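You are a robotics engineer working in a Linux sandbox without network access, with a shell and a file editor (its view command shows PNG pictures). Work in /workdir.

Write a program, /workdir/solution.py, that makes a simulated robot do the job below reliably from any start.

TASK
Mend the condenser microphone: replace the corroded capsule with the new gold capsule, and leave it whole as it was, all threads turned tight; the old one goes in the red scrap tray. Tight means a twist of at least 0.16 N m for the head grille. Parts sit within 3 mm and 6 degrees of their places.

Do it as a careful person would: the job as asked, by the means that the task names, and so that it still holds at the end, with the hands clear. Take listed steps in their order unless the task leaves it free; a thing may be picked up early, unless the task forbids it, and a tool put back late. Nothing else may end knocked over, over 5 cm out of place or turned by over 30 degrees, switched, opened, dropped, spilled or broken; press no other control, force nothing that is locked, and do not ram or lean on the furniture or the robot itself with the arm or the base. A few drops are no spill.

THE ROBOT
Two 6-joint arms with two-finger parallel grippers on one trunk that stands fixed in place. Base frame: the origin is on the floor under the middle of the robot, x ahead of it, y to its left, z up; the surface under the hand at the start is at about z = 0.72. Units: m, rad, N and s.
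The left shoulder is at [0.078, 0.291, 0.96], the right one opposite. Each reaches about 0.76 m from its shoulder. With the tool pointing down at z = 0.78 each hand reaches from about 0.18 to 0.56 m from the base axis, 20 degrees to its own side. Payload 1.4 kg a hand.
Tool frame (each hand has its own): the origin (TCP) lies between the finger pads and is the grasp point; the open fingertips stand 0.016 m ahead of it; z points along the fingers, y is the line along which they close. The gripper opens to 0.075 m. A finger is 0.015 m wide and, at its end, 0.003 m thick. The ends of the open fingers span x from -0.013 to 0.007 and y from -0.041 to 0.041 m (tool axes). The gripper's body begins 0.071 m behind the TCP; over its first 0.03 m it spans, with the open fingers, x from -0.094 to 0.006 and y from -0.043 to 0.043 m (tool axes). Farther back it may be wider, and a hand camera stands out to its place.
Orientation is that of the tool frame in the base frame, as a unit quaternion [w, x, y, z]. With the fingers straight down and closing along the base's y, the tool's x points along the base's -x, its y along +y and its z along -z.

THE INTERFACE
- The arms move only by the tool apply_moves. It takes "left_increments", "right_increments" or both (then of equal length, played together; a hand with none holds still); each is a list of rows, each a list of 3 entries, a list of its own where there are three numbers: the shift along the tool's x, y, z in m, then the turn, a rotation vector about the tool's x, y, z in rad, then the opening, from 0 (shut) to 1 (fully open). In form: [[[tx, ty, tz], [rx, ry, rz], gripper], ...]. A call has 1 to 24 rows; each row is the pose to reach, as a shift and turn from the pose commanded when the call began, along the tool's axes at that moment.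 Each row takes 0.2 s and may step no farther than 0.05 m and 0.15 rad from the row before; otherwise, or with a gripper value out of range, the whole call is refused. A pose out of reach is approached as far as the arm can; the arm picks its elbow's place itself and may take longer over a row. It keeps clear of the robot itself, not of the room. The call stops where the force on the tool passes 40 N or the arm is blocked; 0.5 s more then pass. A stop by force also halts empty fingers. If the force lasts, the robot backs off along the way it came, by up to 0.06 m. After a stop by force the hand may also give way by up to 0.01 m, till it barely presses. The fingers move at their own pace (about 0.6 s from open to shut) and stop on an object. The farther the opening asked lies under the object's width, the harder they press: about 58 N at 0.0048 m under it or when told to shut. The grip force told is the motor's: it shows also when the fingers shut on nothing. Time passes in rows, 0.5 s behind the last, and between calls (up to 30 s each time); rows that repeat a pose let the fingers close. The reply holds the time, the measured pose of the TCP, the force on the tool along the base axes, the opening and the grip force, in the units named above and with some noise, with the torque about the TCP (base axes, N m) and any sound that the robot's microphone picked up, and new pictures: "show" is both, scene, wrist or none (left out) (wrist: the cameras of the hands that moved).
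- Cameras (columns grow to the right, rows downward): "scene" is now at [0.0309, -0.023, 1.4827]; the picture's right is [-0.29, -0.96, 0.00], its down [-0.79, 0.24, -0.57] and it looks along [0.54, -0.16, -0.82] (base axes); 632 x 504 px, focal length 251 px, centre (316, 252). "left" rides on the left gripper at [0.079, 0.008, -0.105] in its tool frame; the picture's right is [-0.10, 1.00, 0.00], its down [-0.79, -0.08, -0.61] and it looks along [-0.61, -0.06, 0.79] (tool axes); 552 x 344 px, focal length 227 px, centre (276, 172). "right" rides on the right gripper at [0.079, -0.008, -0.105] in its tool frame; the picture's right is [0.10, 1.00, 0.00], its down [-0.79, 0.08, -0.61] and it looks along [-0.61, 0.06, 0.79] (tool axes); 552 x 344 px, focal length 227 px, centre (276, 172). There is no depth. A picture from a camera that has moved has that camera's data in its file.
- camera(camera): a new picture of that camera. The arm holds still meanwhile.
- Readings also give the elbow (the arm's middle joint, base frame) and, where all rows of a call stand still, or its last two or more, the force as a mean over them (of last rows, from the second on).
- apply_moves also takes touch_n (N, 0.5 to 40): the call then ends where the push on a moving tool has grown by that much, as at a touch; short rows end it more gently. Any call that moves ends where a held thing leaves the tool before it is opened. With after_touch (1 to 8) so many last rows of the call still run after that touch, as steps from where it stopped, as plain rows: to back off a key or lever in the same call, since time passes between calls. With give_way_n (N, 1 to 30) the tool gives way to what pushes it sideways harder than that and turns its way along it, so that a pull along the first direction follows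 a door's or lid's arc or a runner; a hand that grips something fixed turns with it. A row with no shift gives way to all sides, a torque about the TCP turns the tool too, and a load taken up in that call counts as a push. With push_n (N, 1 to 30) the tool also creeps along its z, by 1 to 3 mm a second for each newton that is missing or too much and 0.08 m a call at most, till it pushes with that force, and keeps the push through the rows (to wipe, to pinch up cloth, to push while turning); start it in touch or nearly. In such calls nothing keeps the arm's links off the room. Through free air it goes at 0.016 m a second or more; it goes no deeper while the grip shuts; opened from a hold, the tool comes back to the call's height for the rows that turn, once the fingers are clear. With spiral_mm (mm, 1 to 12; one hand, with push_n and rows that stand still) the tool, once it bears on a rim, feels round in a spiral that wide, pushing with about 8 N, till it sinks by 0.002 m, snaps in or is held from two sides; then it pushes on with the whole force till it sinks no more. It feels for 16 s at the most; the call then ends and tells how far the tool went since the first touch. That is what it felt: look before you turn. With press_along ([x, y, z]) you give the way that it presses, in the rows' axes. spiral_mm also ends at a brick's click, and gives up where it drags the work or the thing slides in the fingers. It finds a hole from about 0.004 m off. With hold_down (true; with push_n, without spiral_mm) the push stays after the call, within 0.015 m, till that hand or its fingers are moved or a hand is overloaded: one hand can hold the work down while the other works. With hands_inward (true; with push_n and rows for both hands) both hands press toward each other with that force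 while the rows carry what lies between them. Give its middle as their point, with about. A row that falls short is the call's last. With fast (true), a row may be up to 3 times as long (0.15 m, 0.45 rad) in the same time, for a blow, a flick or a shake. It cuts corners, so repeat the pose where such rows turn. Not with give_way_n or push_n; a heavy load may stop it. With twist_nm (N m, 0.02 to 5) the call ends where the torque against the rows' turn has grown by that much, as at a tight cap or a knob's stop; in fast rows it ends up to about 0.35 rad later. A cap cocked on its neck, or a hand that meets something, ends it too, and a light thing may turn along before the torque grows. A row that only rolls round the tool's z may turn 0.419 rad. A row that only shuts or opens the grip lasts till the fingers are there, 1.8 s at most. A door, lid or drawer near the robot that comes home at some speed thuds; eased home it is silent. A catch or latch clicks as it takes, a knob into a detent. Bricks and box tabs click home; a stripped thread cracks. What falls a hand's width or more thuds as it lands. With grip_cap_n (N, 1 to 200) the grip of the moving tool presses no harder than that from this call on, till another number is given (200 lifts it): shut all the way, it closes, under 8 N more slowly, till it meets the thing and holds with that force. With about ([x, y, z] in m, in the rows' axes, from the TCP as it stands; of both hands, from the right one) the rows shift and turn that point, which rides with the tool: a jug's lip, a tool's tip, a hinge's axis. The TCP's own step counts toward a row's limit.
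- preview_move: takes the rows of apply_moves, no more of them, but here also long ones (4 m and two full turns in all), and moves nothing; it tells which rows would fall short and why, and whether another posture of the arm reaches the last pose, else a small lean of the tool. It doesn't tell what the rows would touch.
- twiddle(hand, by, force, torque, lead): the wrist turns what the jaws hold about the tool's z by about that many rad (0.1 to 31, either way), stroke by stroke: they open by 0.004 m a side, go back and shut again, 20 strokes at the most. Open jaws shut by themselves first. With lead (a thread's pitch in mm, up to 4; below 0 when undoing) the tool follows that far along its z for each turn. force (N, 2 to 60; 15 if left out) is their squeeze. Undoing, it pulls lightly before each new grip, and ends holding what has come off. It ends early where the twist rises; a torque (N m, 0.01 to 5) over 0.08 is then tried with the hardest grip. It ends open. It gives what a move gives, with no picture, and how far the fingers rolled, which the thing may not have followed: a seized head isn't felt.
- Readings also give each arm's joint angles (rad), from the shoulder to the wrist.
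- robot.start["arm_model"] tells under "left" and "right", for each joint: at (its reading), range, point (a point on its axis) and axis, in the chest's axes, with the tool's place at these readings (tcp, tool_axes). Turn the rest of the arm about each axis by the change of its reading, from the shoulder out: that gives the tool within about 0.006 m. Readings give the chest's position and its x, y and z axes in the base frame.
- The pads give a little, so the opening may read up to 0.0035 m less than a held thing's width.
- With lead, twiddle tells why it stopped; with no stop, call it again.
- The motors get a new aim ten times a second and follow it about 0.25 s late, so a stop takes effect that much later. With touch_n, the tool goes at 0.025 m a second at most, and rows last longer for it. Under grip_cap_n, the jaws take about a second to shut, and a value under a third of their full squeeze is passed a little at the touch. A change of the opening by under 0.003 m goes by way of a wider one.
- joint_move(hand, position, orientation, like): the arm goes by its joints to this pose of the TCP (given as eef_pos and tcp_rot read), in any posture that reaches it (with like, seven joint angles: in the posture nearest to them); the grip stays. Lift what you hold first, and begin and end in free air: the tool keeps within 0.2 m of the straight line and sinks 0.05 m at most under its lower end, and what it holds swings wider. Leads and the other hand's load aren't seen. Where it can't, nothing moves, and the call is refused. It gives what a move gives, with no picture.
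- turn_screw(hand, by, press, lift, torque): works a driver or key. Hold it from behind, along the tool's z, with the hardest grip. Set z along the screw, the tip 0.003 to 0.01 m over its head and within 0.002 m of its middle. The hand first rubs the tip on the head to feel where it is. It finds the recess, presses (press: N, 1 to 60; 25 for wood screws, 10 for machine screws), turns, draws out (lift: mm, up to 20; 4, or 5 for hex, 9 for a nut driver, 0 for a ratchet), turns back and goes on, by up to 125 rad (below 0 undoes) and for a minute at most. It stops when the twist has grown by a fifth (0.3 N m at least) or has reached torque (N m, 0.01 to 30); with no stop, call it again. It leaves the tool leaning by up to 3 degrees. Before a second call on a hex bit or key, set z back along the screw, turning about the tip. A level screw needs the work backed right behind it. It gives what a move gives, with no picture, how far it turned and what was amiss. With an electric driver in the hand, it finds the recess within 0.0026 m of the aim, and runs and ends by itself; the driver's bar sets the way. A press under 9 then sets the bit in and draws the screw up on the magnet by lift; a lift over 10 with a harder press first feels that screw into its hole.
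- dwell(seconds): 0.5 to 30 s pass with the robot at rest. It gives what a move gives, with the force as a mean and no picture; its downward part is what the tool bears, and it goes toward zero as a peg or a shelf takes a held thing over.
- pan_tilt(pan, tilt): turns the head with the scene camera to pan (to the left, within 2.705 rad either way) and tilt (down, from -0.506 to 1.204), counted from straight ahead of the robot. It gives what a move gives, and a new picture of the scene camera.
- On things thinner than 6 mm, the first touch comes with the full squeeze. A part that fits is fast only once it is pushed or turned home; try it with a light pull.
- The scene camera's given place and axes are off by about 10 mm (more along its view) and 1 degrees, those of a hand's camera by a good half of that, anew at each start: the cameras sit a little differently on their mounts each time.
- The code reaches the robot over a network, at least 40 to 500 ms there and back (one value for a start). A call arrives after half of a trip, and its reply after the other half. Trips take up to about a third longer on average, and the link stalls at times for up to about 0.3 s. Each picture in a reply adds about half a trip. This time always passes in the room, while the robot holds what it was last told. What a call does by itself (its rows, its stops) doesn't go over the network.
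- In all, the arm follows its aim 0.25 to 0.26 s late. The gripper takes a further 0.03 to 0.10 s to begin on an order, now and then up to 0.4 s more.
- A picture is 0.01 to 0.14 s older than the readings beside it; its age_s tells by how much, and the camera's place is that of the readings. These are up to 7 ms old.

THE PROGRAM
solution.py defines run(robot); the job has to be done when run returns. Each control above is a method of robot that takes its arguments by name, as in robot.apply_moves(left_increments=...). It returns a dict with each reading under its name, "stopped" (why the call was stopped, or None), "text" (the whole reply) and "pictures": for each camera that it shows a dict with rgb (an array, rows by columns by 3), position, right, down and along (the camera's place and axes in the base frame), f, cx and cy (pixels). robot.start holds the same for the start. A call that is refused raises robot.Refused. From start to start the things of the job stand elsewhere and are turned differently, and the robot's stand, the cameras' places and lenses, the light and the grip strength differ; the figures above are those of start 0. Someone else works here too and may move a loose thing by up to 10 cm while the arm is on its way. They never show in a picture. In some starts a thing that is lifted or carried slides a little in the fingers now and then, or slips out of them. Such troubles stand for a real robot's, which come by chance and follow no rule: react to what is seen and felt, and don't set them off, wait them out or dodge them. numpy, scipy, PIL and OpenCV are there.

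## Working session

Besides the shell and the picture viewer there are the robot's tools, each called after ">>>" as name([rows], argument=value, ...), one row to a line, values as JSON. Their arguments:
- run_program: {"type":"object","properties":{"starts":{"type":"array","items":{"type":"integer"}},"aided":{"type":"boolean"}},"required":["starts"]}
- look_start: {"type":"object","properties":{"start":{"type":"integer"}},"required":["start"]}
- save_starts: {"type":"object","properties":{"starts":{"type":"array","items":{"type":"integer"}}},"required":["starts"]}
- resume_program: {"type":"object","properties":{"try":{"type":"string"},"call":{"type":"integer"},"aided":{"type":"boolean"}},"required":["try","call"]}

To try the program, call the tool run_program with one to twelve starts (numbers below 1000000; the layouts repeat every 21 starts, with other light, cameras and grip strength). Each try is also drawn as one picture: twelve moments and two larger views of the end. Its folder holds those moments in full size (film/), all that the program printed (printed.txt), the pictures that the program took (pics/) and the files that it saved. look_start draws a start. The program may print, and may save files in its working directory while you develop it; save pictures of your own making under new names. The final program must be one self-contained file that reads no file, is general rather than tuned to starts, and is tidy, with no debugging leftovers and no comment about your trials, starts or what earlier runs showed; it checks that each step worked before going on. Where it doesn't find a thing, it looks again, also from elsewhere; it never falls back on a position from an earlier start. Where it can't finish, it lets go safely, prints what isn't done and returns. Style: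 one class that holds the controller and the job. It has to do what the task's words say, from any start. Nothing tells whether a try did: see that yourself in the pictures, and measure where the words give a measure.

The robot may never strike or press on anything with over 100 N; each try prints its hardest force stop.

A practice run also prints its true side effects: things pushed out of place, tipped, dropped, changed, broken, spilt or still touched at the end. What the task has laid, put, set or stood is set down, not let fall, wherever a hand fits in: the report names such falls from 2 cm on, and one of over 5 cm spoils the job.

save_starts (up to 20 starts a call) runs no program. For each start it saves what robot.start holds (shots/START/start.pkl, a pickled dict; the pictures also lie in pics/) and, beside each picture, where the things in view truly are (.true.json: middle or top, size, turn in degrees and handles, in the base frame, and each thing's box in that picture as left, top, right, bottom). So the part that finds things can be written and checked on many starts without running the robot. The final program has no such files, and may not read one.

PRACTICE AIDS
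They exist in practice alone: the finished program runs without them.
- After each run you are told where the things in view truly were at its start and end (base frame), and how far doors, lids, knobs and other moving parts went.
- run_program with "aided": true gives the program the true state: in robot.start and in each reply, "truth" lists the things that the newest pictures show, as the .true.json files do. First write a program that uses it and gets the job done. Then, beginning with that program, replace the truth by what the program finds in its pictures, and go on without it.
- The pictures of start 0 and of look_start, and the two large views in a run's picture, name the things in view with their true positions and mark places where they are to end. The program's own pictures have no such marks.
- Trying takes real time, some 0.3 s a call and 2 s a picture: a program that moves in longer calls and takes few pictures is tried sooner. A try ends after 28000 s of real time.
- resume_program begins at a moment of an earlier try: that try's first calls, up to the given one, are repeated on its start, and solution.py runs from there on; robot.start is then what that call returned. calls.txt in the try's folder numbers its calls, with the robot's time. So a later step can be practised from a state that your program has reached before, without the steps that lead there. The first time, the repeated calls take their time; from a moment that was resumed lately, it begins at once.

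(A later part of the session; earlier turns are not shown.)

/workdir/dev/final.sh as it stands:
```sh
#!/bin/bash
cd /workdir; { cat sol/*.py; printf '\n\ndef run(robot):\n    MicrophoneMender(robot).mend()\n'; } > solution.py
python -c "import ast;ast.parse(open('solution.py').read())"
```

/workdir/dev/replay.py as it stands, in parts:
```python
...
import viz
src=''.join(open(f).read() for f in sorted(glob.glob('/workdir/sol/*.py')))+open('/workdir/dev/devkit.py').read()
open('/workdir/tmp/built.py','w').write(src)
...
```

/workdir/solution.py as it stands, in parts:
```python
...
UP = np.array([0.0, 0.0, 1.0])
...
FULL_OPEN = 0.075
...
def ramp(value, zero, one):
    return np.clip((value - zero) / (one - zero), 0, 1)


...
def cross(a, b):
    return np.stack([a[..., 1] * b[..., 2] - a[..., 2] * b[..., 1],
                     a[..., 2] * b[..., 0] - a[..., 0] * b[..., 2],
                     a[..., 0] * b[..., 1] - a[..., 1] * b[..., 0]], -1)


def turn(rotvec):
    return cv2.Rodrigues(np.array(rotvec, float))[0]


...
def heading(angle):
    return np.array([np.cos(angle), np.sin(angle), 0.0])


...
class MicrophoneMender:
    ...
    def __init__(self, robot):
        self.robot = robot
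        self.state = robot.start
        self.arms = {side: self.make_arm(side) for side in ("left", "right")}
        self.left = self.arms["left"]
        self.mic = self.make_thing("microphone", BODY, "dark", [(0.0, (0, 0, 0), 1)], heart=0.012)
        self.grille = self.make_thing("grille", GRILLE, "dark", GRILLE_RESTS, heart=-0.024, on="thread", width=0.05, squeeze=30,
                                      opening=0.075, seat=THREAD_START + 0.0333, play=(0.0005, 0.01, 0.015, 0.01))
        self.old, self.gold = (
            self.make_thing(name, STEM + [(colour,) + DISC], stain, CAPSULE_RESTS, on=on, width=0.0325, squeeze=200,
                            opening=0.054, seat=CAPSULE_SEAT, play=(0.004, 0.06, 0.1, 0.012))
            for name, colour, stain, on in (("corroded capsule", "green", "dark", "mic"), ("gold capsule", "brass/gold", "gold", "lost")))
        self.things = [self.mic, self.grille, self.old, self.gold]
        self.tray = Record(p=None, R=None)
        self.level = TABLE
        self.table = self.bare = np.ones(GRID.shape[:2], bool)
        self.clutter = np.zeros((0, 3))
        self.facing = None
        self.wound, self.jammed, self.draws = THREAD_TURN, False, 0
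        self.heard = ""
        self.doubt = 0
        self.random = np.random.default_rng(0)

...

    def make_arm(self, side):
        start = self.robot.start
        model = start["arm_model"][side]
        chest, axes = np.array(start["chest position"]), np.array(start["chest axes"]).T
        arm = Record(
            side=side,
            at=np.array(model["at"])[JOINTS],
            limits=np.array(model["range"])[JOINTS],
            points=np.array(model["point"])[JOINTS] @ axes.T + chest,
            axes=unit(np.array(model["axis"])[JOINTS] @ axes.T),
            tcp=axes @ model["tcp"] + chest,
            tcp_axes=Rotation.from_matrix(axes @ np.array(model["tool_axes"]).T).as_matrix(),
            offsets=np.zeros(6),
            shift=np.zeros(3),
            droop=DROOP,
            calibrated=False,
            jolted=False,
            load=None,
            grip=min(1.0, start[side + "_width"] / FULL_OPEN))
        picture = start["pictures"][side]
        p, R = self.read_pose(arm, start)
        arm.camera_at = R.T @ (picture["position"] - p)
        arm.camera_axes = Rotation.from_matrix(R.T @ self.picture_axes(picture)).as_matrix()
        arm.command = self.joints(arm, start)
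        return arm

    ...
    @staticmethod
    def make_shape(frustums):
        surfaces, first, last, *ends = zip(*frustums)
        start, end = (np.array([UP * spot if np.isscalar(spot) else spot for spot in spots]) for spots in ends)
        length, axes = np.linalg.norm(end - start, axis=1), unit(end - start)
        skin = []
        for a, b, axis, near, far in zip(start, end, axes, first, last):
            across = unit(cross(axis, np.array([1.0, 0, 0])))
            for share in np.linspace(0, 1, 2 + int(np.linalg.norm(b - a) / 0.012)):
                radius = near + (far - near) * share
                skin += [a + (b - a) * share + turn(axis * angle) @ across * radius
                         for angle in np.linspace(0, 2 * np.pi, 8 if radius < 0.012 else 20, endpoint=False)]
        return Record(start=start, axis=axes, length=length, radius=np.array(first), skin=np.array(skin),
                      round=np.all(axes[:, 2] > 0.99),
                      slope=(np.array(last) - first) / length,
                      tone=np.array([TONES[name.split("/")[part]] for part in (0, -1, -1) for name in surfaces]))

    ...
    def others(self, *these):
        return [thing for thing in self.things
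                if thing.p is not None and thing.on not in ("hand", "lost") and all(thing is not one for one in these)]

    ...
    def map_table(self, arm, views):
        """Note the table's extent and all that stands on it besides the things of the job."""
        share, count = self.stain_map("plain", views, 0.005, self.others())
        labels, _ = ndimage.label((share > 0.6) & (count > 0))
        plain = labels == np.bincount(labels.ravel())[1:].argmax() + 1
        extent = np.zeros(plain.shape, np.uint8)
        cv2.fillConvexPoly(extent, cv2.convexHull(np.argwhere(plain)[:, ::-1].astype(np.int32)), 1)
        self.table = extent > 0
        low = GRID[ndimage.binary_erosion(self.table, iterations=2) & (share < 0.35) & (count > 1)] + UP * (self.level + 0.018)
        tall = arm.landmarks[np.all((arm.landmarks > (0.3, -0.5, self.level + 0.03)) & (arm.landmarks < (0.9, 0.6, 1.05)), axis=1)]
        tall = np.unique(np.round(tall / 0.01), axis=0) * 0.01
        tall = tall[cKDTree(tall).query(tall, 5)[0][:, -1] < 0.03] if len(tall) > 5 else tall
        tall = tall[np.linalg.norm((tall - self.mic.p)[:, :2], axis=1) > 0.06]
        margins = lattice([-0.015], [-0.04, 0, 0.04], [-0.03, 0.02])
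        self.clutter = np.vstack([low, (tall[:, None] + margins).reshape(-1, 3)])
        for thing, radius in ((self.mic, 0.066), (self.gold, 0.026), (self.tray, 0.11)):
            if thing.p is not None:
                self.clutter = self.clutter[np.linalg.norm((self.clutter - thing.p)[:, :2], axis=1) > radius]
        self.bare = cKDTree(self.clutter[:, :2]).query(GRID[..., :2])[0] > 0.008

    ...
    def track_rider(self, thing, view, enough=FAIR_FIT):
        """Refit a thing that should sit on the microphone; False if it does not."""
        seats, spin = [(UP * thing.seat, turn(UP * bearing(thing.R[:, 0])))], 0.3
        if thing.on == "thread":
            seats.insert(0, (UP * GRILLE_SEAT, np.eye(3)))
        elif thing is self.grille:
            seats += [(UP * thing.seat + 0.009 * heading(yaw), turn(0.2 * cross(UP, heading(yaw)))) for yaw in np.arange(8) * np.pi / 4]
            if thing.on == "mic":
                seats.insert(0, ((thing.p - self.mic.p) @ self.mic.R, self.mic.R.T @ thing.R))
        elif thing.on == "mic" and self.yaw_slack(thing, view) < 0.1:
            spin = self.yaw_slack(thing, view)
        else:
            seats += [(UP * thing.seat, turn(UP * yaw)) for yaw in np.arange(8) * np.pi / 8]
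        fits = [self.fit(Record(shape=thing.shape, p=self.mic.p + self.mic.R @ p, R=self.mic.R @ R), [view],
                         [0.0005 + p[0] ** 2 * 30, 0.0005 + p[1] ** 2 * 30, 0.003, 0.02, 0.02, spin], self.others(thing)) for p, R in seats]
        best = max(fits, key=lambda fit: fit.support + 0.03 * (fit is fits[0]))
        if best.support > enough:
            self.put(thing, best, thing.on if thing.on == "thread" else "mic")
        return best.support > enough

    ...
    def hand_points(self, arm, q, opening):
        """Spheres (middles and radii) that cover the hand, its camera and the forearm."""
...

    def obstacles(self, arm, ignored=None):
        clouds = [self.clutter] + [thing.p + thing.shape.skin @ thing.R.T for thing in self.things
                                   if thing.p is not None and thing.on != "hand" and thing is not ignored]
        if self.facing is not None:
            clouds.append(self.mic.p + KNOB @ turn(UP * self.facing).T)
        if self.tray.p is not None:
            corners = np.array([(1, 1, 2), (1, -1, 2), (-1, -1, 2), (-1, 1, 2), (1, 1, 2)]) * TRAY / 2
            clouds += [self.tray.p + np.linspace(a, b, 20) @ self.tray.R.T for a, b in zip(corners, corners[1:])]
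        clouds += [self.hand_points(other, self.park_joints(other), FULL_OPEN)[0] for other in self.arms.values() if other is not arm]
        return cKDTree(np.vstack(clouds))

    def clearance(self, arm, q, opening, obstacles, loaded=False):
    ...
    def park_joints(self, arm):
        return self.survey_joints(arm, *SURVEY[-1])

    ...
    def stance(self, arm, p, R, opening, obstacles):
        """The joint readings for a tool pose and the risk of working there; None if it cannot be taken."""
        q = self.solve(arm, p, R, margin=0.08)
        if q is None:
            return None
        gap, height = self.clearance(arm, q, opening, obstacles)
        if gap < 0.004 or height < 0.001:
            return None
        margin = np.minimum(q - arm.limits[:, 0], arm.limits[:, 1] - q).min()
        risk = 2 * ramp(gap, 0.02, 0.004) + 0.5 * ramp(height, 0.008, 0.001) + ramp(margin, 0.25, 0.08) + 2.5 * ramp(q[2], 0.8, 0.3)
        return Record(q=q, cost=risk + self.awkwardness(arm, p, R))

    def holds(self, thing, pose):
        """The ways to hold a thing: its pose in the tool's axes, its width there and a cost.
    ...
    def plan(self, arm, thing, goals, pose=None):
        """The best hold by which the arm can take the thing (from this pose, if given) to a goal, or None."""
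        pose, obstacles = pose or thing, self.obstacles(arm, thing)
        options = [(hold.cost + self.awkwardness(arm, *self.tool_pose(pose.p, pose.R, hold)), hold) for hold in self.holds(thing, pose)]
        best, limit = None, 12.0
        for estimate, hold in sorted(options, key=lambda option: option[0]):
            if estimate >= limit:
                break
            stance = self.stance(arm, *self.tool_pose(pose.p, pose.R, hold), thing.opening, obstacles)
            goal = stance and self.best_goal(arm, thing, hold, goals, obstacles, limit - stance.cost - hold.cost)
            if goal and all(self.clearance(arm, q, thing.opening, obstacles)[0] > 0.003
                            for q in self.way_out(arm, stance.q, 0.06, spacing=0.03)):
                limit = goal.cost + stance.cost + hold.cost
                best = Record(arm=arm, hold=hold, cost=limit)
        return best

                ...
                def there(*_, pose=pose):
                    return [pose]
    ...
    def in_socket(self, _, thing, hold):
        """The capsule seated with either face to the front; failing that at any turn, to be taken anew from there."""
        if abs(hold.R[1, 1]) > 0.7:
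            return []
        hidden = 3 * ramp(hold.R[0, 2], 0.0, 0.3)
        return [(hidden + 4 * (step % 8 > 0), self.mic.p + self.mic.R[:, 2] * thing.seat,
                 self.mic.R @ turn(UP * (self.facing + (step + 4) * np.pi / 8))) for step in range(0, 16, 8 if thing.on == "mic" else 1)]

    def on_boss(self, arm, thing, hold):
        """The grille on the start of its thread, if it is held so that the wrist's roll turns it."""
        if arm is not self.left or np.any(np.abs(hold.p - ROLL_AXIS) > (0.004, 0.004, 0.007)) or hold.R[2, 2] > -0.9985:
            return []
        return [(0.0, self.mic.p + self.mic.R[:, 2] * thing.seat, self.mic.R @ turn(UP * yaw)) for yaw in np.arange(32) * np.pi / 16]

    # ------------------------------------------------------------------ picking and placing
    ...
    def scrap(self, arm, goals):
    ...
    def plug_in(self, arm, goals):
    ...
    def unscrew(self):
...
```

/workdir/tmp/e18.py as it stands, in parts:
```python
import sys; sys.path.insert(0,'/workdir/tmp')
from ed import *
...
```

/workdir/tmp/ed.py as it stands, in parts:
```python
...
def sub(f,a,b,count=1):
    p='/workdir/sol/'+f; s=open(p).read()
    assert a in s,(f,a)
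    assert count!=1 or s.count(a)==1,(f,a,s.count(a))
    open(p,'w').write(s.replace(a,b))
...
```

```bash
cd /workdir; sed -n 1380,1749p solution.py; cat tmp/ed.py
```

```text
    def scrap(self, arm, goals):
        self.hover(arm, goals, 0.07)
        before = self.tray.p
        if not self.search_tray([self.look(arm)]) or np.linalg.norm(self.tray.p - before) > 0.025:
            self.find_tray()
            raise self.Setback("the scrap tray is not where it was")
        self.land(arm, goals, "lost")
        self.set_grip(arm, FULL_OPEN)
        if self.lies_in_tray([self.look(arm)]):
            self.old.on, self.old.p, self.old.home = "tray", None, True

    # ------------------------------------------------------------------ fitting parts to the microphone

    def latched(self):
        """Whether a capsule was last heard to snap in rather than to pop out."""
        return self.heard.rfind("snap") > self.heard.rfind("pop")

    def off_axis(self, arm, q=None):
        """Where the foot of the load is in the microphone's own axes."""
        p, R = self.pose(arm, q)
        return (p + R @ self.foot(arm) - self.mic.p) @ self.mic.R

    def entry_joints(self, arm, goal, entry):
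        """The readings at which the load, turned as at the goal, has its foot on the axis at the height entry."""
        p = self.mic.p + self.mic.R[:, 2] * entry - goal.R[:, 2] * arm.load.shape.skin[:, 2].min()
        q = self.solve(arm, *self.tool_pose(p, goal.R, arm.hold), goal.q)
        return goal.q if q is None else q

    def entry_miss(self, arm, entry):
        """By how much the foot would miss the axis if the shoulder alone lowered it to the height entry."""
        q = self.joints(arm)
        for _ in range(3):
            q[1] += (self.off_axis(arm, q)[2] - entry) / self.lever(arm, q)
        return self.off_axis(arm, q)[:2]

    def trim(self, arm, entry):
        """Take out the last of the miss with the wrist alone."""
        wrist = np.array([0, 0, 0, 1, 1, 0])
        for _ in range(5):
            miss, q = self.entry_miss(arm, entry), self.joints(arm)
            if np.linalg.norm(miss) < 0.0009:
                break
            steps = np.array([(self.off_axis(arm, q + 0.001 * np.eye(6)[k]) - self.off_axis(arm, q)) / 0.001 for k in (1, 3, 4)])
            change = np.linalg.solve(steps.T, -np.r_[miss, 0.0])
            target = q + np.r_[0, 0, 0, change[1:], 0]
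            self.shake_in(arm, np.where(wrist, target + (arm.command - q + arm.droop) / 2, arm.command), wrist)

    def line_up(self, arm, goals, entry):
        """Hold the load a little over the height entry, so that the shoulder will lower it onto the axis."""
        goal = self.goal_for(arm, goals)
        for _ in range(3):
            q = self.entry_joints(arm, goal, entry)
            self.settle(arm, q - SHOULDER * 0.009 / self.lever(arm, q), 0.002, 2)
            self.confirm(arm, self.mic)
            goal = goal if arm.load is self.grille else self.goal_for(arm, goals)
            twist = rotvec_of(self.held(arm, *self.pose(arm)).R.T @ goal.R)
            if (np.linalg.norm(self.entry_miss(arm, entry)) < 0.003 and self.off_axis(arm)[2] > entry + 0.003
                    and np.linalg.norm(twist * [1, 1, arm.load is not self.grille]) < 0.035):
                break
        if arm.hold.support < FAIR_FIT:
            raise self.Setback(f"the {arm.load.name} cannot be made out in the fingers")
        self.trim(arm, entry)

    def approach_mic(self, arm, goals, rise, entry):
        """Look down on the microphone from above it, then bring the load near the height entry."""
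        p, R = self.pose(arm, self.way_out(arm, self.goal_for(arm, goals).q, rise)[-1])
        lean = np.arccos(-R[2, 2])
        if lean > 0.6:
            steep = turn(unit(cross(UP, R[:, 2])) * (lean - 0.4)) @ R
            stance = self.stance(arm, p + 0.01 * UP, steep, arm.load.width, self.obstacles(arm))
            if stance:
                self.go(arm, stance.q)
                self.confirm(arm, self.mic)
        self.hover(arm, goals, rise)
        if lean <= 0.6:
            self.confirm(arm, self.mic)
        q = self.entry_joints(arm, self.goal_for(arm, goals), entry)
        self.come_down(arm, self.way_out(arm, q, 0.011)[-1], rise - 0.018)

    def enter(self, arm, goals, entry):
        """Lower the load's foot along the axis until it is in past the height entry, or rests on the rim."""
        self.line_up(arm, goals, entry)
        self.lower(arm, self.off_axis(arm)[2] - entry + 0.006)

    def push_home(self, arm):
        for force in (4, 6, 9):
            self.press(arm, force)
            if self.latched() or self.off_axis(arm)[2] > SOCKET_TOP - 0.002:
                break
        return self.latched()

    def distrust_hold(self, arm, reason):
        """Have the load set down and taken anew."""
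        arm.hold.support = 0.0
        raise self.Setback(reason)

    def plug_in(self, arm, goals):
        self.approach_mic(arm, goals, 0.045, SOCKET_TOP)
        for _ in range(4):
            self.enter(arm, goals, SOCKET_TOP)
            if self.off_axis(arm)[2] > SOCKET_TOP - 0.004:
                self.press(arm, 2)
                self.wiggle(arm)
            if self.push_home(arm):
                break
            self.lift(arm, 0.014)
            self.confirm(arm, self.mic)
        else:
            self.distrust_hold(arm, "the gold capsule does not go into its socket")
        self.let_go(arm, "mic", self.gold.opening)
        self.lift(arm, 0.04)
        self.confirm(arm, self.gold)
        turned = wrap(bearing(self.gold.R[:, 1]) - self.facing, np.pi)
        self.gold.home = abs(turned) < 0.07

    def put_on(self, arm, goals):
        """Set the grille on the boss, and keep hold of it until its thread has caught.

        Where it does not catch, the height at which it met the rim tells how far off it was along the camera's ray."""
        self.approach_mic(arm, goals, 0.075, BOSS_TOP)
        for attempt in range(3):
            self.enter(arm, goals, BOSS_TOP)
            self.press(arm, 5)
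            height, ray = self.off_axis(arm)[2], self.foot(arm) - arm.camera_at
            if attempt or height > THREAD_START - 0.001:
                self.press(arm, 2)
                self.wiggle(arm)
                self.press(arm, 5)
            self.press(arm, 5)
            self.wound, start = 0.0, arm.command[5]
            binds = self.screw(arm, max(start - 1.5, -1.95), twist_nm=TIGHT)["stopped"]
            if not self.comes_free(arm, 6.5 if binds else 4.5):
                return self.let_go(arm, "thread", FULL_OPEN)
            self.roll(arm, start)
            arm.felt = arm.felt + np.clip(0.7 * (height - BOSS_TOP), -0.003, 0.003) * ray / ray[2]
        self.distrust_hold(arm, "the grille does not go onto its thread")

    # ------------------------------------------------------------------ the thread

    def turning_joints(self, arm):
        """The readings, at no roll, that put the wrist's roll axis on the microphone's."""
        R = tool_axes(bearing(self.mic.p - arm.points[0]))
        q = self.solve(arm, self.mic.p + self.mic.R[:, 2] * GRILLE_SEAT - R @ ROLL_AXIS, R)
        if q is None:
            raise self.Trouble("the microphone stands out of reach")
        return q * (1 - ROLL)

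    def off_grille(self, arm):
        """How far the wrist's roll axis is from its place for turning the grille."""
        p, R = self.pose(arm)
        return p + R @ ROLL_AXIS - self.mic.p - self.mic.R[:, 2] * GRILLE_SEAT

    def straddle(self, arm):
        """Bring the open fingers round the grille on the microphone."""
        if np.linalg.norm(self.off_grille(arm)) > 0.015:
            self.take_over(arm)
            self.go(arm, self.way_out(arm, self.turning_joints(arm), 0.075, ROLL_AXIS)[-1], FULL_OPEN)
            self.confirm(arm, self.grille)
            self.come_down(arm, self.turning_joints(arm), 0.075, ROLL_AXIS)
        else:
            self.swing(arm, 0.0)
        self.confirm(arm, self.mic)
        self.settle(arm, self.turning_joints(arm))

    def roll(self, arm, angle, step=0.138, **options):
        """Turn the wrist alone, to this angle."""
        count = 1 + int(abs(angle - arm.command[5]) / step)
        path = np.linspace(arm.command, arm.command * (1 - ROLL) + ROLL * angle, count + 1)[1:]
        return self.play(arm, path, about=ROLL_AXIS.tolist(), **options)

    def screw(self, arm, angle, *arguments, **options):
        """Roll with the grille in the fingers, keeping count of how far it is on its thread."""
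        before = self.joints(arm)[5]
        reply = self.roll(arm, angle, *arguments, **options)
        self.wound += before - self.joints(arm)[5]
        return reply

    def swing(self, arm, angle):
        if arm.grip < 1:
            self.set_grip(arm, FULL_OPEN)
        self.roll(arm, angle, 0.35, fast=True)

    def grip_anew(self, arm, angle):
        self.swing(arm, angle)
        if np.linalg.norm(self.off_grille(arm) / [0.006, 0.006, 0.003]) > 1:
            self.settle(arm, self.turning_joints(arm) + ROLL * angle, 0.0015, 2)
        self.grasp(arm, self.grille)

    def comes_free(self, arm, force):
        """Pull the grille straight up, by the shoulder and the wrist, with about this force; tell whether it follows."""
        self.relax(arm)
        rest, height = arm.command, self.off_grille(arm)[2]
        _, R, J, _ = self.chain(arm, rest)
        way, foot = np.zeros(6), R @ (ROLL_AXIS + [0, 0, 0.033])
        way[[1, 3]] = np.linalg.lstsq((J[:3] + cross(J[3:].T, foot).T)[:, [1, 3]], UP, rcond=None)[0]
        spring = STIFFNESS[1] * way[1] ** 2
        for pull in np.arange(1, 13) * max(1.2 / spring, 0.0025):
            self.play(arm, [rest + FRICTION * np.sign(way) + way * pull] * 2)
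            rise = self.off_grille(arm)[2] - height
            if rise > 0.009:
                return True
            if (pull - rise) * spring > force:
                break
        self.play(arm, [rest] * 2)
        return False

    def unscrew(self):
        arm = self.left
        while self.draws < 4 and self.range_to(arm, self.mic.p) > EASY_REACH + 0.012 * (self.draws > 0):
            self.draw_near(arm)
        self.straddle(arm)
        self.wound, self.jammed = min(self.wound, THREAD_TURN), False
        for stroke in range(12):
            self.grip_anew(arm, -1.9)
            guard = dict(twist_nm=TIGHT) if stroke and self.wound < 5 else {}
            if self.wound < 1.3:
                self.screw(arm, 0.0, **guard)
                start = self.off_grille(arm)
                if self.comes_free(arm, 6.5):
                    break
            self.screw(arm, 1.9, **guard)
        else:
            raise self.Trouble("the grille does not come off")
        self.grille.p, self.grille.R = self.mic.p + UP * self.grille.seat + self.off_grille(arm) - start, np.eye(3)
        self.take(arm, self.grille)
        self.lift(arm, 0.066 - (self.off_grille(arm) - start)[2])
        self.confirm(arm, self.old if self.old.on == "mic" else self.mic)
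        if self.facing is None:
            self.facing = bearing(self.old.R[:, 1])

    def screw_down(self):
        """Turn the grille home: briskly while its thread runs free, slowly near the end."""
        arm, tight = self.left, False
        self.straddle(arm)
        while not tight and self.wound < THREAD_TURN + 3:
            if arm.grip == 1 or arm.command[5] < -1.6:
                self.grip_anew(arm, 1.65)
            free = THREAD_TURN - 0.6 - self.wound
            span, step, limit = (free, 0.138, 0.25) if free > 0.2 else (0.85, 0.036, 0.13)
            stopped = self.screw(arm, max(self.joints(arm)[5] - span, -1.65), step, twist_nm=limit)["stopped"]
            if stopped or self.wound > THREAD_TURN + 0.2:
                tight = self.tighten(arm)
        self.swing(arm, 0.0)
        self.lift(arm, 0.075)
        view = self.look(arm)
        self.jammed = not tight or (self.track(self.mic, view) and self.track_rider(self.grille, view)
                                    and (self.grille.p - self.mic.p) @ self.mic.R[:, 2] > GRILLE_SEAT + 0.0025)
        if self.jammed:
            raise self.Setback("the grille is not tight on its seat")
        self.grille.home = True

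    def tighten(self, arm):
        """Wind the wrist's spring up against the grille in small steps, and tell whether it came tight.

        The hand bears down a little meanwhile, so that the microphone holds still on the table."""
        self.press(arm, 3)
        firm = 0
        for _ in range(13):
            self.screw(arm, self.joints(arm)[5] - 0.097)
            self.play(arm, [arm.command])
            twist = STIFFNESS[5] * (self.joints(arm)[5] - arm.command[5] - FRICTION[5])
            firm += twist > TIGHT and self.wound > THREAD_TURN - 0.3
            if not 0.1 < twist < DEAD_STOP or firm == 8:
                break
        self.relax(arm)
        return twist >= DEAD_STOP or firm == 8

    # ------------------------------------------------------------------ the job

    def survey(self):
        """Calibrate the left hand, and find the things and the free room on the table from its pictures."""
        right = self.arms["right"]
        self.travel(right, self.park_joints(right))
        for rise in (0.0, 0.04):
            views = self.calibrate(self.left, rise)
            fit = self.sight_mic(views)
            if fit:
                break
        else:
            raise self.Trouble("the microphone cannot be found")
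        self.put(self.mic, fit)
        self.level = self.mic.p[2]
        self.grille.p, self.old.p = self.mic.p + UP * GRILLE_SEAT, self.mic.p + UP * CAPSULE_SEAT
        self.note_facing(views)
        guess = self.search(self.gold, views)
        if guess:
            self.put(self.gold, guess)
        self.search_tray(views)
        self.map_table(self.left, views)

    def advance(self):
        """Find what has gone astray, then do what the job needs next."""
        for thing in self.things:
            if thing.on == "lost" and (thing is self.mic or not self.carrier()):
                self.find(thing)
        if self.tray.p is None:
            self.find_tray()
        self.gold.home &= self.latched()
        if self.grille.on == "thread" and self.gold.home and not self.jammed:
            self.screw_down()
        elif self.grille.on == "thread":
            self.unscrew()
        elif self.gold.home:
            self.bring(self.grille, self.on_boss, self.put_on)
        elif self.grille.on in ("hand", "mic"):
            self.bring(self.grille, self.aside, self.set_down)
        elif not self.old.home:
            self.bring(self.old, self.in_tray, self.scrap)
        else:
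            self.bring(self.gold, self.in_socket, self.plug_in)

    def retreat(self):
        """Take a hand that is down among the things up and out of them; after a stop, read its command off anew."""
        for arm in self.arms.values():
            arm.droop = DROOP
            if not arm.load and arm.grip < 0.1:
                self.set_grip(arm, FULL_OPEN)
            for upward in (False, True):
                depth = self.level + 0.2 - self.pose(arm)[0][2]
                if depth > 0.01:
                    self.lift(arm, depth if upward else min(depth, 0.06), upward)
            if arm.jolted:
                self.shake_in(arm, arm.command)
                arm.command, arm.jolted = self.joints(arm) + arm.droop, False

    def stand_clear(self):
        """Put down whatever is still held, and park the arms."""
        self.retreat()
        if self.carrier():
            self.set_down(self.carrier(), self.aside)
        for arm in self.arms.values():
            if arm.calibrated:
                self.go(arm, self.park_joints(arm), FULL_OPEN)

    def work(self):
        """Do the job step by step, trying again after setbacks."""
        self.survey()
        setbacks = 0
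        for _ in range(40):
            try:
                if self.doubt:
                    self.retreat()
                self.advance()
                self.doubt = 0
            except self.Setback as setback:
                self.doubt, setbacks = self.doubt + 0.5, setbacks + 1
                if self.doubt > 3 or setbacks > 12:
                    raise
                print(f"Trying again: {setback}.")
            if self.grille.home:
                return

    def completes(self, step):
        try:
            step()
        except (self.Trouble, self.robot.Refused, ValueError) as trouble:
            print(f"Stopping: {trouble}.")
            return False
        return True

    def mend(self):
        self.completes(self.work)
        if not any(self.completes(self.stand_clear) for _ in range(3)):
            print("Not done: the hands are not clear.")
        for thing, task in ((self.old, "in the scrap tray"), (self.gold, "seated"), (self.grille, "screwed back on tight")):
            print(f"The {thing.name} is {task}." if thing.home else f"Not done: the {thing.name} is not {task}.")


def run(robot):
    MicrophoneMender(robot).mend()
import re
def sub(f,a,b,count=1):
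    p='/workdir/sol/'+f; s=open(p).read()
    assert a in s,(f,a)
    assert count!=1 or s.count(a)==1,(f,a,s.count(a))
    open(p,'w').write(s.replace(a,b))
def method(f,name,new):
    """replace a whole method (new may hold several methods or be empty)"""
    p='/workdir/sol/'+f; s=open(p).read()
    m=re.search(r'(    @staticmethod\n)?    def '+name+r'\(.*?(?=\n    def |\n    @staticmethod|\n    # ------|\Z)',s,re.S)
    assert m,(f,name)
    new=new.strip('\n')
    s=s[:m.start()]+(new+'\n' if new else '')+s[m.end()+(0 if new else 1):]
    open(p,'w').write(s)
```

```bash
cd /workdir; cp solution.py tmp/sol_v7_final.py; cat > tmp/e30.py <<'EOF'
import sys; sys.path.insert(0,'/workdir/tmp')
from ed import *
import glob,os
def anysub(a,b):
    fs=[os.path.basename(f) for f in sorted(glob.glob('/workdir/sol/*.py')) if a in open(f).read()]
    assert len(fs)==1,(a,fs)
    sub(fs[0],a,b)
anysub('''            for name, colour, stain, on in (("corroded capsule", "green", "dark", "mic"), ("gold capsule", "brass/gold", "gold", "lost")))''',
'''            for name, colour, stain, on in (("corroded capsule", "green", "dark", "mic"),
                                            ("gold capsule", "brass/gold", "gold", "lost")))''')
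anysub('''        tall = arm.landmarks[np.all((arm.landmarks > (0.3, -0.5, self.level + 0.03)) & (arm.landmarks < (0.9, 0.6, 1.05)), axis=1)]
''','''        marks = arm.landmarks
        tall = marks[np.all((marks > (0.3, -0.5, self.level + 0.03)) & (marks < (0.9, 0.6, 1.05)), axis=1)]
''')
anysub('''            seats += [(UP * thing.seat + 0.009 * heading(yaw), turn(0.2 * cross(UP, heading(yaw)))) for yaw in np.arange(8) * np.pi / 4]
''','''            seats += [(UP * thing.seat + 0.009 * heading(yaw), turn(0.2 * cross(UP, heading(yaw))))
                      for yaw in np.arange(8) * np.pi / 4]
''')
anysub('''0.003, 0.02, 0.02, spin], self.others(thing)) for p, R in seats]''','''0.003, 0.02, 0.02, spin], self.others(thing))
                for p, R in seats]''')
anysub('''        clouds += [self.hand_points(other, self.park_joints(other), FULL_OPEN)[0] for other in self.arms.values() if other is not arm]
''','''        clouds += [self.hand_points(other, self.park_joints(other), FULL_OPEN)[0]
                   for other in self.arms.values() if other is not arm]
''')
anysub('''        risk = 2 * ramp(gap, 0.02, 0.004) + 0.5 * ramp(height, 0.008, 0.001) + ramp(margin, 0.25, 0.08) + 2.5 * ramp(q[2], 0.8, 0.3)
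''','''        risk = (2 * ramp(gap, 0.02, 0.004) + 0.5 * ramp(height, 0.008, 0.001)
                + ramp(margin, 0.25, 0.08) + 2.5 * ramp(q[2], 0.8, 0.3))
''')
anysub('''pose.R, hold)), hold) for hold in self.holds(thing, pose)]''','''pose.R, hold)), hold)
                   for hold in self.holds(thing, pose)]''')
anysub('''(step + 4) * np.pi / 8))) for step in range(0, 16, 8 if thing.on == "mic" else 1)]''','''(step + 4) * np.pi / 8)))
                for step in range(0, 16, 8 if thing.on == "mic" else 1)]''')
anysub('''self.mic.R @ turn(UP * yaw)) for yaw in np.arange(32) * np.pi / 16]''','''self.mic.R @ turn(UP * yaw))
                for yaw in np.arange(32) * np.pi / 16]''')
anysub('''    def make_arm(self, side):
''','''    def make_arm(self, side):
        """An arm's geometry and state, with the corrections that calibration will fill in."""
''')
anysub('''    def make_shape(frustums):
''','''    def make_shape(frustums):
        """The frustums as arrays for ray casting, and points on their skin for keeping clear of them."""
''')
anysub('''    def obstacles(self, arm, ignored=None):
''','''    def obstacles(self, arm, ignored=None):
        """A search tree of points on all that this arm must keep clear of."""
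''')
anysub('''    def scrap(self, arm, goals):
''','''    def scrap(self, arm, goals):
        """Lay the corroded capsule in the tray, and see that it lies there."""
''')
anysub('''    def plug_in(self, arm, goals):
''','''    def plug_in(self, arm, goals):
        """Press the gold capsule into the socket until it snaps in, and see that it faces the front."""
''')
anysub('''    def unscrew(self):
''','''    def unscrew(self):
        """Undo the grille stroke by stroke until it follows a pull, and lift it off over the capsule."""
''')
EOF
python tmp/e30.py && dev/final.sh && awk 'length>130' solution.py; python -m pyflakes solution.py 2>&1 | head; cp solution.py tmp/final_v8.py; md5sum solution.py
```

```text
python3.13: No module named pyflakes
0ab8a8e41d772177182442a6c22c151e  solution.py
```

>>> run_program(starts=[125,126,127,128,129,130,131,132,133,134,135,136])

```text
start 125: the program ran to its end; ended at 447 s after 190 calls; force stops 0; side effects: none; picture: runs/036_start125/film.png
truly, at the start (base frame, m): microphone body middle [0.37, 0.159, 0.777], turned -144.0 degrees; gold capsule middle [0.472, 0.432, 0.744], turned 83.0 degrees; head grille middle [0.37, 0.159, 0.852], turned -144.0 degrees; red scrap tray top [0.496, -0.188, 0.724], turned -114.0 degrees; capsule holder middle [0.468, 0.32, 0.729], turned -97.0 degrees; red scrap tray middle [0.496, -0.188, 0.732], turned -114.0 degrees; yellow jack plug middle [0.608, 0.389, 0.727], turned 180.0 degrees
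truly, at the end (base frame, m): microphone body middle [0.373, 0.156, 0.777], turned -149.0 degrees; head grille middle [0.373, 0.156, 0.852], turned -35.0 degrees; corroded capsule middle [0.495, -0.185, 0.732], turned -139.0 degrees; red scrap tray top [0.496, -0.188, 0.724], turned -114.0 degrees; capsule holder middle [0.468, 0.32, 0.729], turned -97.0 degrees; yellow jack plug middle [0.608, 0.389, 0.727], turned 180.0 degrees; yellow session lead middle [0.625, 0.525, 0.723]; red scrap tray middle [0.496, -0.188, 0.732], turned -114.0 degrees
The corroded capsule is in the scrap tray.
The gold capsule is seated.
The grille is screwed back on tight.

start 126: the program ran to its end; ended at 365 s after 131 calls; force stops 0; side effects: mc worn was dropped, not set down; picture: runs/036_start126/film.png
truly, at the start (base frame, m): microphone body middle [0.328, 0.123, 0.777], turned -42.0 degrees; gold capsule middle [0.444, 0.087, 0.744], turned -42.0 degrees; head grille middle [0.328, 0.123, 0.852], turned -42.0 degrees; red scrap tray top [0.437, -0.241, 0.724], turned -109.0 degrees; capsule holder middle [0.439, 0.299, 0.729], turned -61.0 degrees; red scrap tray middle [0.437, -0.241, 0.732], turned -109.0 degrees; yellow jack plug middle [0.558, 0.339, 0.727], turned 180.0 degrees; yellow jack plug middle [0.593, 0.339, 0.727], turned 180.0 degrees
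truly, at the end (base frame, m): microphone body middle [0.329, 0.124, 0.777], turned -41.0 degrees; gold capsule middle [0.444, 0.087, 0.744], turned -42.0 degrees; head grille middle [0.368, 0.435, 0.753], turned 127.0 degrees; corroded capsule middle [0.56, -0.091, 0.728], turned 178.0 degrees; red scrap tray top [0.437, -0.241, 0.724], turned -109.0 degrees; capsule holder middle [0.439, 0.299, 0.729], turned -61.0 degrees; red scrap tray middle [0.437, -0.241, 0.732], turned -109.0 degrees; yellow jack plug middle [0.558, 0.339, 0.727], turned 180.0 degrees; yellow session lead middle [0.575, 0.475, 0.723]; yellow jack plug middle [0.593, 0.339, 0.727], turned 180.0 degrees
Trying again: the corroded capsule slipped out of the fingers.
Trying again: there is no way to take hold of the corroded capsule.
Trying again: there is no way to take hold of the corroded capsule.
Trying again: there is no way to take hold of the corroded capsule.
Trying again: there is no way to take hold of the corroded capsule.
Trying again: there is no way to take hold of the corroded capsule.
Stopping: there is no way to take hold of the corroded capsule.
Not done: the corroded capsule is not in the scrap tray.
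Not done: the gold capsule is not seated.
Not done: the grille is not screwed back on tight.

start 127: the program ran to its end; ended at 442 s after 192 calls; force stops 0; side effects: none; picture: runs/036_start127/film.png
truly, at the start (base frame, m): microphone body middle [0.478, 0.27, 0.777], turned -90.0 degrees; gold capsule middle [0.591, 0.366, 0.744], turned 40.0 degrees; head grille middle [0.478, 0.27, 0.852], turned -90.0 degrees; red scrap tray top [0.469, -0.102, 0.724], turned -72.0 degrees; red scrap tray middle [0.469, -0.102, 0.732], turned -72.0 degrees; capsule holder middle [0.511, 0.374, 0.729], turned -103.0 degrees
truly, at the end (base frame, m): microphone body middle [0.478, 0.27, 0.777], turned -90.0 degrees; head grille middle [0.478, 0.27, 0.852], turned -36.0 degrees; corroded capsule middle [0.468, -0.097, 0.732], turned -123.0 degrees; red scrap tray top [0.469, -0.102, 0.724], turned -72.0 degrees; capsule holder middle [0.511, 0.374, 0.729], turned -103.0 degrees
The corroded capsule is in the scrap tray.
The gold capsule is seated.
The grille is screwed back on tight.

start 128: the program ran to its end; ended at 557 s after 217 calls; force stops 0; side effects: none; picture: runs/036_start128/film.png
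truly, at the start (base frame, m): microphone body middle [0.483, 0.123, 0.777], turned -139.0 degrees; gold capsule middle [0.451, 0.235, 0.744], turned 83.0 degrees; head grille middle [0.483, 0.123, 0.852], turned -139.0 degrees; red scrap tray top [0.396, -0.231, 0.724], turned -123.0 degrees; capsule holder middle [0.443, 0.294, 0.729], turned -106.0 degrees; red scrap tray middle [0.396, -0.231, 0.732], turned -123.0 degrees; yellow jack plug middle [0.558, 0.339, 0.727], turned 180.0 degrees; yellow jack plug middle [0.593, 0.339, 0.727], turned 180.0 degrees; green jack plug middle [0.625, 0.339, 0.727], turned 180.0 degrees; yellow session lead middle [0.575, 0.475, 0.723]
truly, at the end (base frame, m): microphone body middle [0.486, 0.122, 0.777], turned -144.0 degrees; head grille middle [0.486, 0.122, 0.852], turned -21.0 degrees; corroded capsule middle [0.395, -0.226, 0.732], turned -146.0 degrees; red scrap tray top [0.396, -0.231, 0.724], turned -123.0 degrees; capsule holder middle [0.443, 0.294, 0.729], turned -106.0 degrees; red scrap tray middle [0.396, -0.231, 0.732], turned -123.0 degrees; yellow jack plug middle [0.558, 0.339, 0.727], turned 180.0 degrees; yellow session lead middle [0.575, 0.475, 0.723]; yellow jack plug middle [0.593, 0.339, 0.727], turned 180.0 degrees
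Trying again: the grille is not where it was.
The corroded capsule is in the scrap tray.
The gold capsule is seated.
The grille is screwed back on tight.

start 129: the program ran to its end; ended at 463 s after 194 calls; force stops 0; side effects: none; picture: runs/036_start129/film.png
truly, at the start (base frame, m): microphone body middle [0.524, 0.206, 0.777], turned -106.0 degrees; gold capsule middle [0.536, 0.419, 0.744], turned -11.0 degrees; head grille middle [0.524, 0.206, 0.852], turned -106.0 degrees; red scrap tray top [0.536, 0.058, 0.724], turned 14.0 degrees; capsule holder middle [0.563, 0.351, 0.729], turned -87.0 degrees; red scrap tray middle [0.536, 0.058, 0.732], turned 14.0 degrees
truly, at the end (base frame, m): microphone body middle [0.523, 0.206, 0.777], turned -108.0 degrees; head grille middle [0.523, 0.206, 0.852], turned 49.0 degrees; corroded capsule middle [0.528, 0.057, 0.732], turned -63.0 degrees; red scrap tray top [0.536, 0.058, 0.724], turned 14.0 degrees; capsule holder middle [0.563, 0.351, 0.729], turned -87.0 degrees
The corroded capsule is in the scrap tray.
The gold capsule is seated.
The grille is screwed back on tight.

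start 130: the program ran to its end; ended at 507 s after 188 calls; force stops 0; side effects: none; picture: runs/036_start130/film.png
truly, at the start (base frame, m): microphone body middle [0.416, 0.192, 0.777], turned -97.0 degrees; gold capsule middle [0.588, 0.145, 0.744], turned 66.0 degrees; head grille middle [0.416, 0.192, 0.852], turned -97.0 degrees; red scrap tray top [0.518, -0.158, 0.724], turned -74.0 degrees; capsule holder middle [0.55, 0.323, 0.729], turned -94.0 degrees; red scrap tray middle [0.518, -0.158, 0.732], turned -74.0 degrees
truly, at the end (base frame, m): microphone body middle [0.416, 0.186, 0.777], turned -108.0 degrees; head grille middle [0.416, 0.186, 0.852], turned -80.0 degrees; corroded capsule middle [0.523, -0.132, 0.739], turned -47.0 degrees; red scrap tray top [0.518, -0.158, 0.724], turned -74.0 degrees; capsule holder middle [0.55, 0.323, 0.729], turned -94.0 degrees
The corroded capsule is in the scrap tray.
The gold capsule is seated.
The grille is screwed back on tight.

start 131: the program ran to its end; ended at 666 s after 259 calls; force stops 0; side effects: none; picture: runs/036_start131/film.png
truly, at the start (base frame, m): microphone body middle [0.5, 0.049, 0.777], turned -96.0 degrees; gold capsule middle [0.478, -0.055, 0.744], turned -145.0 degrees; head grille middle [0.5, 0.049, 0.852], turned -96.0 degrees; red scrap tray top [0.479, -0.298, 0.724], turned -88.0 degrees; capsule holder middle [0.488, 0.232, 0.729], turned -102.0 degrees; red scrap tray middle [0.479, -0.298, 0.732], turned -88.0 degrees; yellow jack plug middle [0.608, 0.289, 0.727], turned 180.0 degrees
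truly, at the end (base frame, m): microphone body middle [0.484, 0.059, 0.777], turned -96.0 degrees; head grille middle [0.484, 0.059, 0.852], turned -75.0 degrees; corroded capsule middle [0.488, -0.303, 0.732], turned 87.0 degrees; red scrap tray top [0.48, -0.298, 0.724], turned -87.0 degrees; red scrap tray middle [0.48, -0.298, 0.732], turned -87.0 degrees; capsule holder middle [0.488, 0.232, 0.729], turned -102.0 degrees; yellow session lead middle [0.625, 0.425, 0.723]
Trying again: the grille slipped out of the fingers.
Trying again: the corroded capsule is out of reach.
The corroded capsule is in the scrap tray.
The gold capsule is seated.
The grille is screwed back on tight.

start 132: the program ran to its end; ended at 552 s after 208 calls; force stops 0; side effects: none; picture: runs/036_start132/film.png
truly, at the start (base frame, m): microphone body middle [0.476, 0.1, 0.777], turned -58.0 degrees; gold capsule middle [0.655, 0.246, 0.744], turned 177.0 degrees; head grille middle [0.476, 0.1, 0.852], turned -58.0 degrees; red scrap tray top [0.546, -0.258, 0.724], turned -89.0 degrees; capsule holder middle [0.563, 0.27, 0.729], turned -90.0 degrees; red scrap tray middle [0.546, -0.258, 0.732], turned -89.0 degrees
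truly, at the end (base frame, m): microphone body middle [0.476, 0.097, 0.777], turned -65.0 degrees; head grille middle [0.476, 0.097, 0.852], turned 40.0 degrees; corroded capsule middle [0.54, -0.26, 0.732], turned -86.0 degrees; red scrap tray top [0.546, -0.258, 0.724], turned -89.0 degrees; capsule holder middle [0.563, 0.27, 0.729], turned -90.0 degrees; red scrap tray middle [0.546, -0.258, 0.732], turned -89.0 degrees
The corroded capsule is in the scrap tray.
The gold capsule is seated.
The grille is screwed back on tight.

start 133: the program ran to its end; ended at 482 s after 192 calls; force stops 0; side effects: none; picture: runs/036_start133/film.png
truly, at the start (base frame, m): microphone body middle [0.432, 0.167, 0.777], turned -85.0 degrees; gold capsule middle [0.524, 0.179, 0.744], turned -30.0 degrees; head grille middle [0.432, 0.167, 0.852], turned -85.0 degrees; red scrap tray top [0.45, -0.15, 0.724], turned -64.0 degrees; red scrap tray middle [0.45, -0.15, 0.732], turned -64.0 degrees; capsule holder middle [0.521, 0.32, 0.729], turned -117.0 degrees
truly, at the end (base frame, m): microphone body middle [0.432, 0.166, 0.777], turned -87.0 degrees; head grille middle [0.432, 0.166, 0.852], turned -8.0 degrees; corroded capsule middle [0.458, -0.126, 0.739], turned -58.0 degrees; red scrap tray top [0.45, -0.15, 0.724], turned -64.0 degrees; capsule holder middle [0.521, 0.32, 0.729], turned -117.0 degrees; red scrap tray middle [0.45, -0.15, 0.732], turned -64.0 degrees
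The corroded capsule is in the scrap tray.
The gold capsule is seated.
The grille is screwed back on tight.

start 134: the program ran to its end; ended at 536 s after 211 calls; force stops 0; side effects: none; picture: runs/036_start134/film.png
truly, at the start (base frame, m): microphone body middle [0.465, 0.126, 0.777], turned -133.0 degrees; gold capsule middle [0.445, -0.008, 0.744], turned 0.0 degrees; head grille middle [0.465, 0.126, 0.852], turned -133.0 degrees; red scrap tray top [0.441, -0.258, 0.724], turned -88.0 degrees; red scrap tray middle [0.441, -0.258, 0.732], turned -88.0 degrees; capsule holder middle [0.475, 0.248, 0.729], turned -88.0 degrees
truly, at the end (base frame, m): microphone body middle [0.465, 0.124, 0.777], turned -136.0 degrees; head grille middle [0.465, 0.124, 0.852], turned 0.0 degrees; corroded capsule middle [0.436, -0.244, 0.732], turned -144.0 degrees; red scrap tray top [0.441, -0.257, 0.724], turned -88.0 degrees; red scrap tray middle [0.441, -0.257, 0.732], turned -88.0 degrees; capsule holder middle [0.475, 0.248, 0.729], turned -88.0 degrees
Trying again: the corroded capsule is not on the microphone.
The corroded capsule is in the scrap tray.
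The gold capsule is seated.
The grille is screwed back on tight.

start 135: the program ran to its end; ended at 494 s after 197 calls; force stops 0; side effects: none; picture: runs/036_start135/film.png
truly, at the start (base frame, m): microphone body middle [0.393, 0.142, 0.777], turned -80.0 degrees; gold capsule middle [0.466, 0.052, 0.744], turned -150.0 degrees; head grille middle [0.393, 0.142, 0.852], turned -80.0 degrees; red scrap tray top [0.446, -0.213, 0.724], turned -121.0 degrees; capsule holder middle [0.482, 0.288, 0.729], turned -63.0 degrees; red scrap tray middle [0.446, -0.213, 0.732], turned -121.0 degrees
truly, at the end (base frame, m): microphone body middle [0.394, 0.139, 0.777], turned -87.0 degrees; head grille middle [0.394, 0.139, 0.852], turned -5.0 degrees; corroded capsule middle [0.444, -0.208, 0.732], turned -125.0 degrees; red scrap tray top [0.446, -0.213, 0.724], turned -121.0 degrees; capsule holder middle [0.482, 0.288, 0.729], turned -63.0 degrees; red scrap tray middle [0.446, -0.213, 0.732], turned -121.0 degrees
Trying again: the grille slipped out of the fingers.
The corroded capsule is in the scrap tray.
The gold capsule is seated.
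The grille is screwed back on tight.

start 136: the program ran to its end; ended at 501 s after 210 calls; force stops 0; side effects: none; picture: runs/036_start136/film.png
truly, at the start (base frame, m): microphone body middle [0.541, 0.224, 0.777], turned -118.0 degrees; gold capsule middle [0.503, 0.437, 0.744], turned -11.0 degrees; head grille middle [0.541, 0.224, 0.852], turned -118.0 degrees; red scrap tray top [0.445, -0.143, 0.724], turned -95.0 degrees; red scrap tray middle [0.445, -0.143, 0.732], turned -95.0 degrees; capsule holder middle [0.48, 0.384, 0.729], turned -85.0 degrees
truly, at the end (base frame, m): microphone body middle [0.543, 0.224, 0.777], turned -119.0 degrees; head grille middle [0.543, 0.224, 0.852], turned 5.0 degrees; corroded capsule middle [0.447, -0.142, 0.732], turned -142.0 degrees; red scrap tray top [0.445, -0.143, 0.724], turned -95.0 degrees; capsule holder middle [0.48, 0.384, 0.729], turned -85.0 degrees; red scrap tray middle [0.445, -0.143, 0.732], turned -95.0 degrees; yellow jack plug middle [0.608, 0.439, 0.727], turned 180.0 degrees
Trying again: the corroded capsule is not on the microphone.
The corroded capsule is in the scrap tray.
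The gold capsule is seated.
The grille is screwed back on tight.
```

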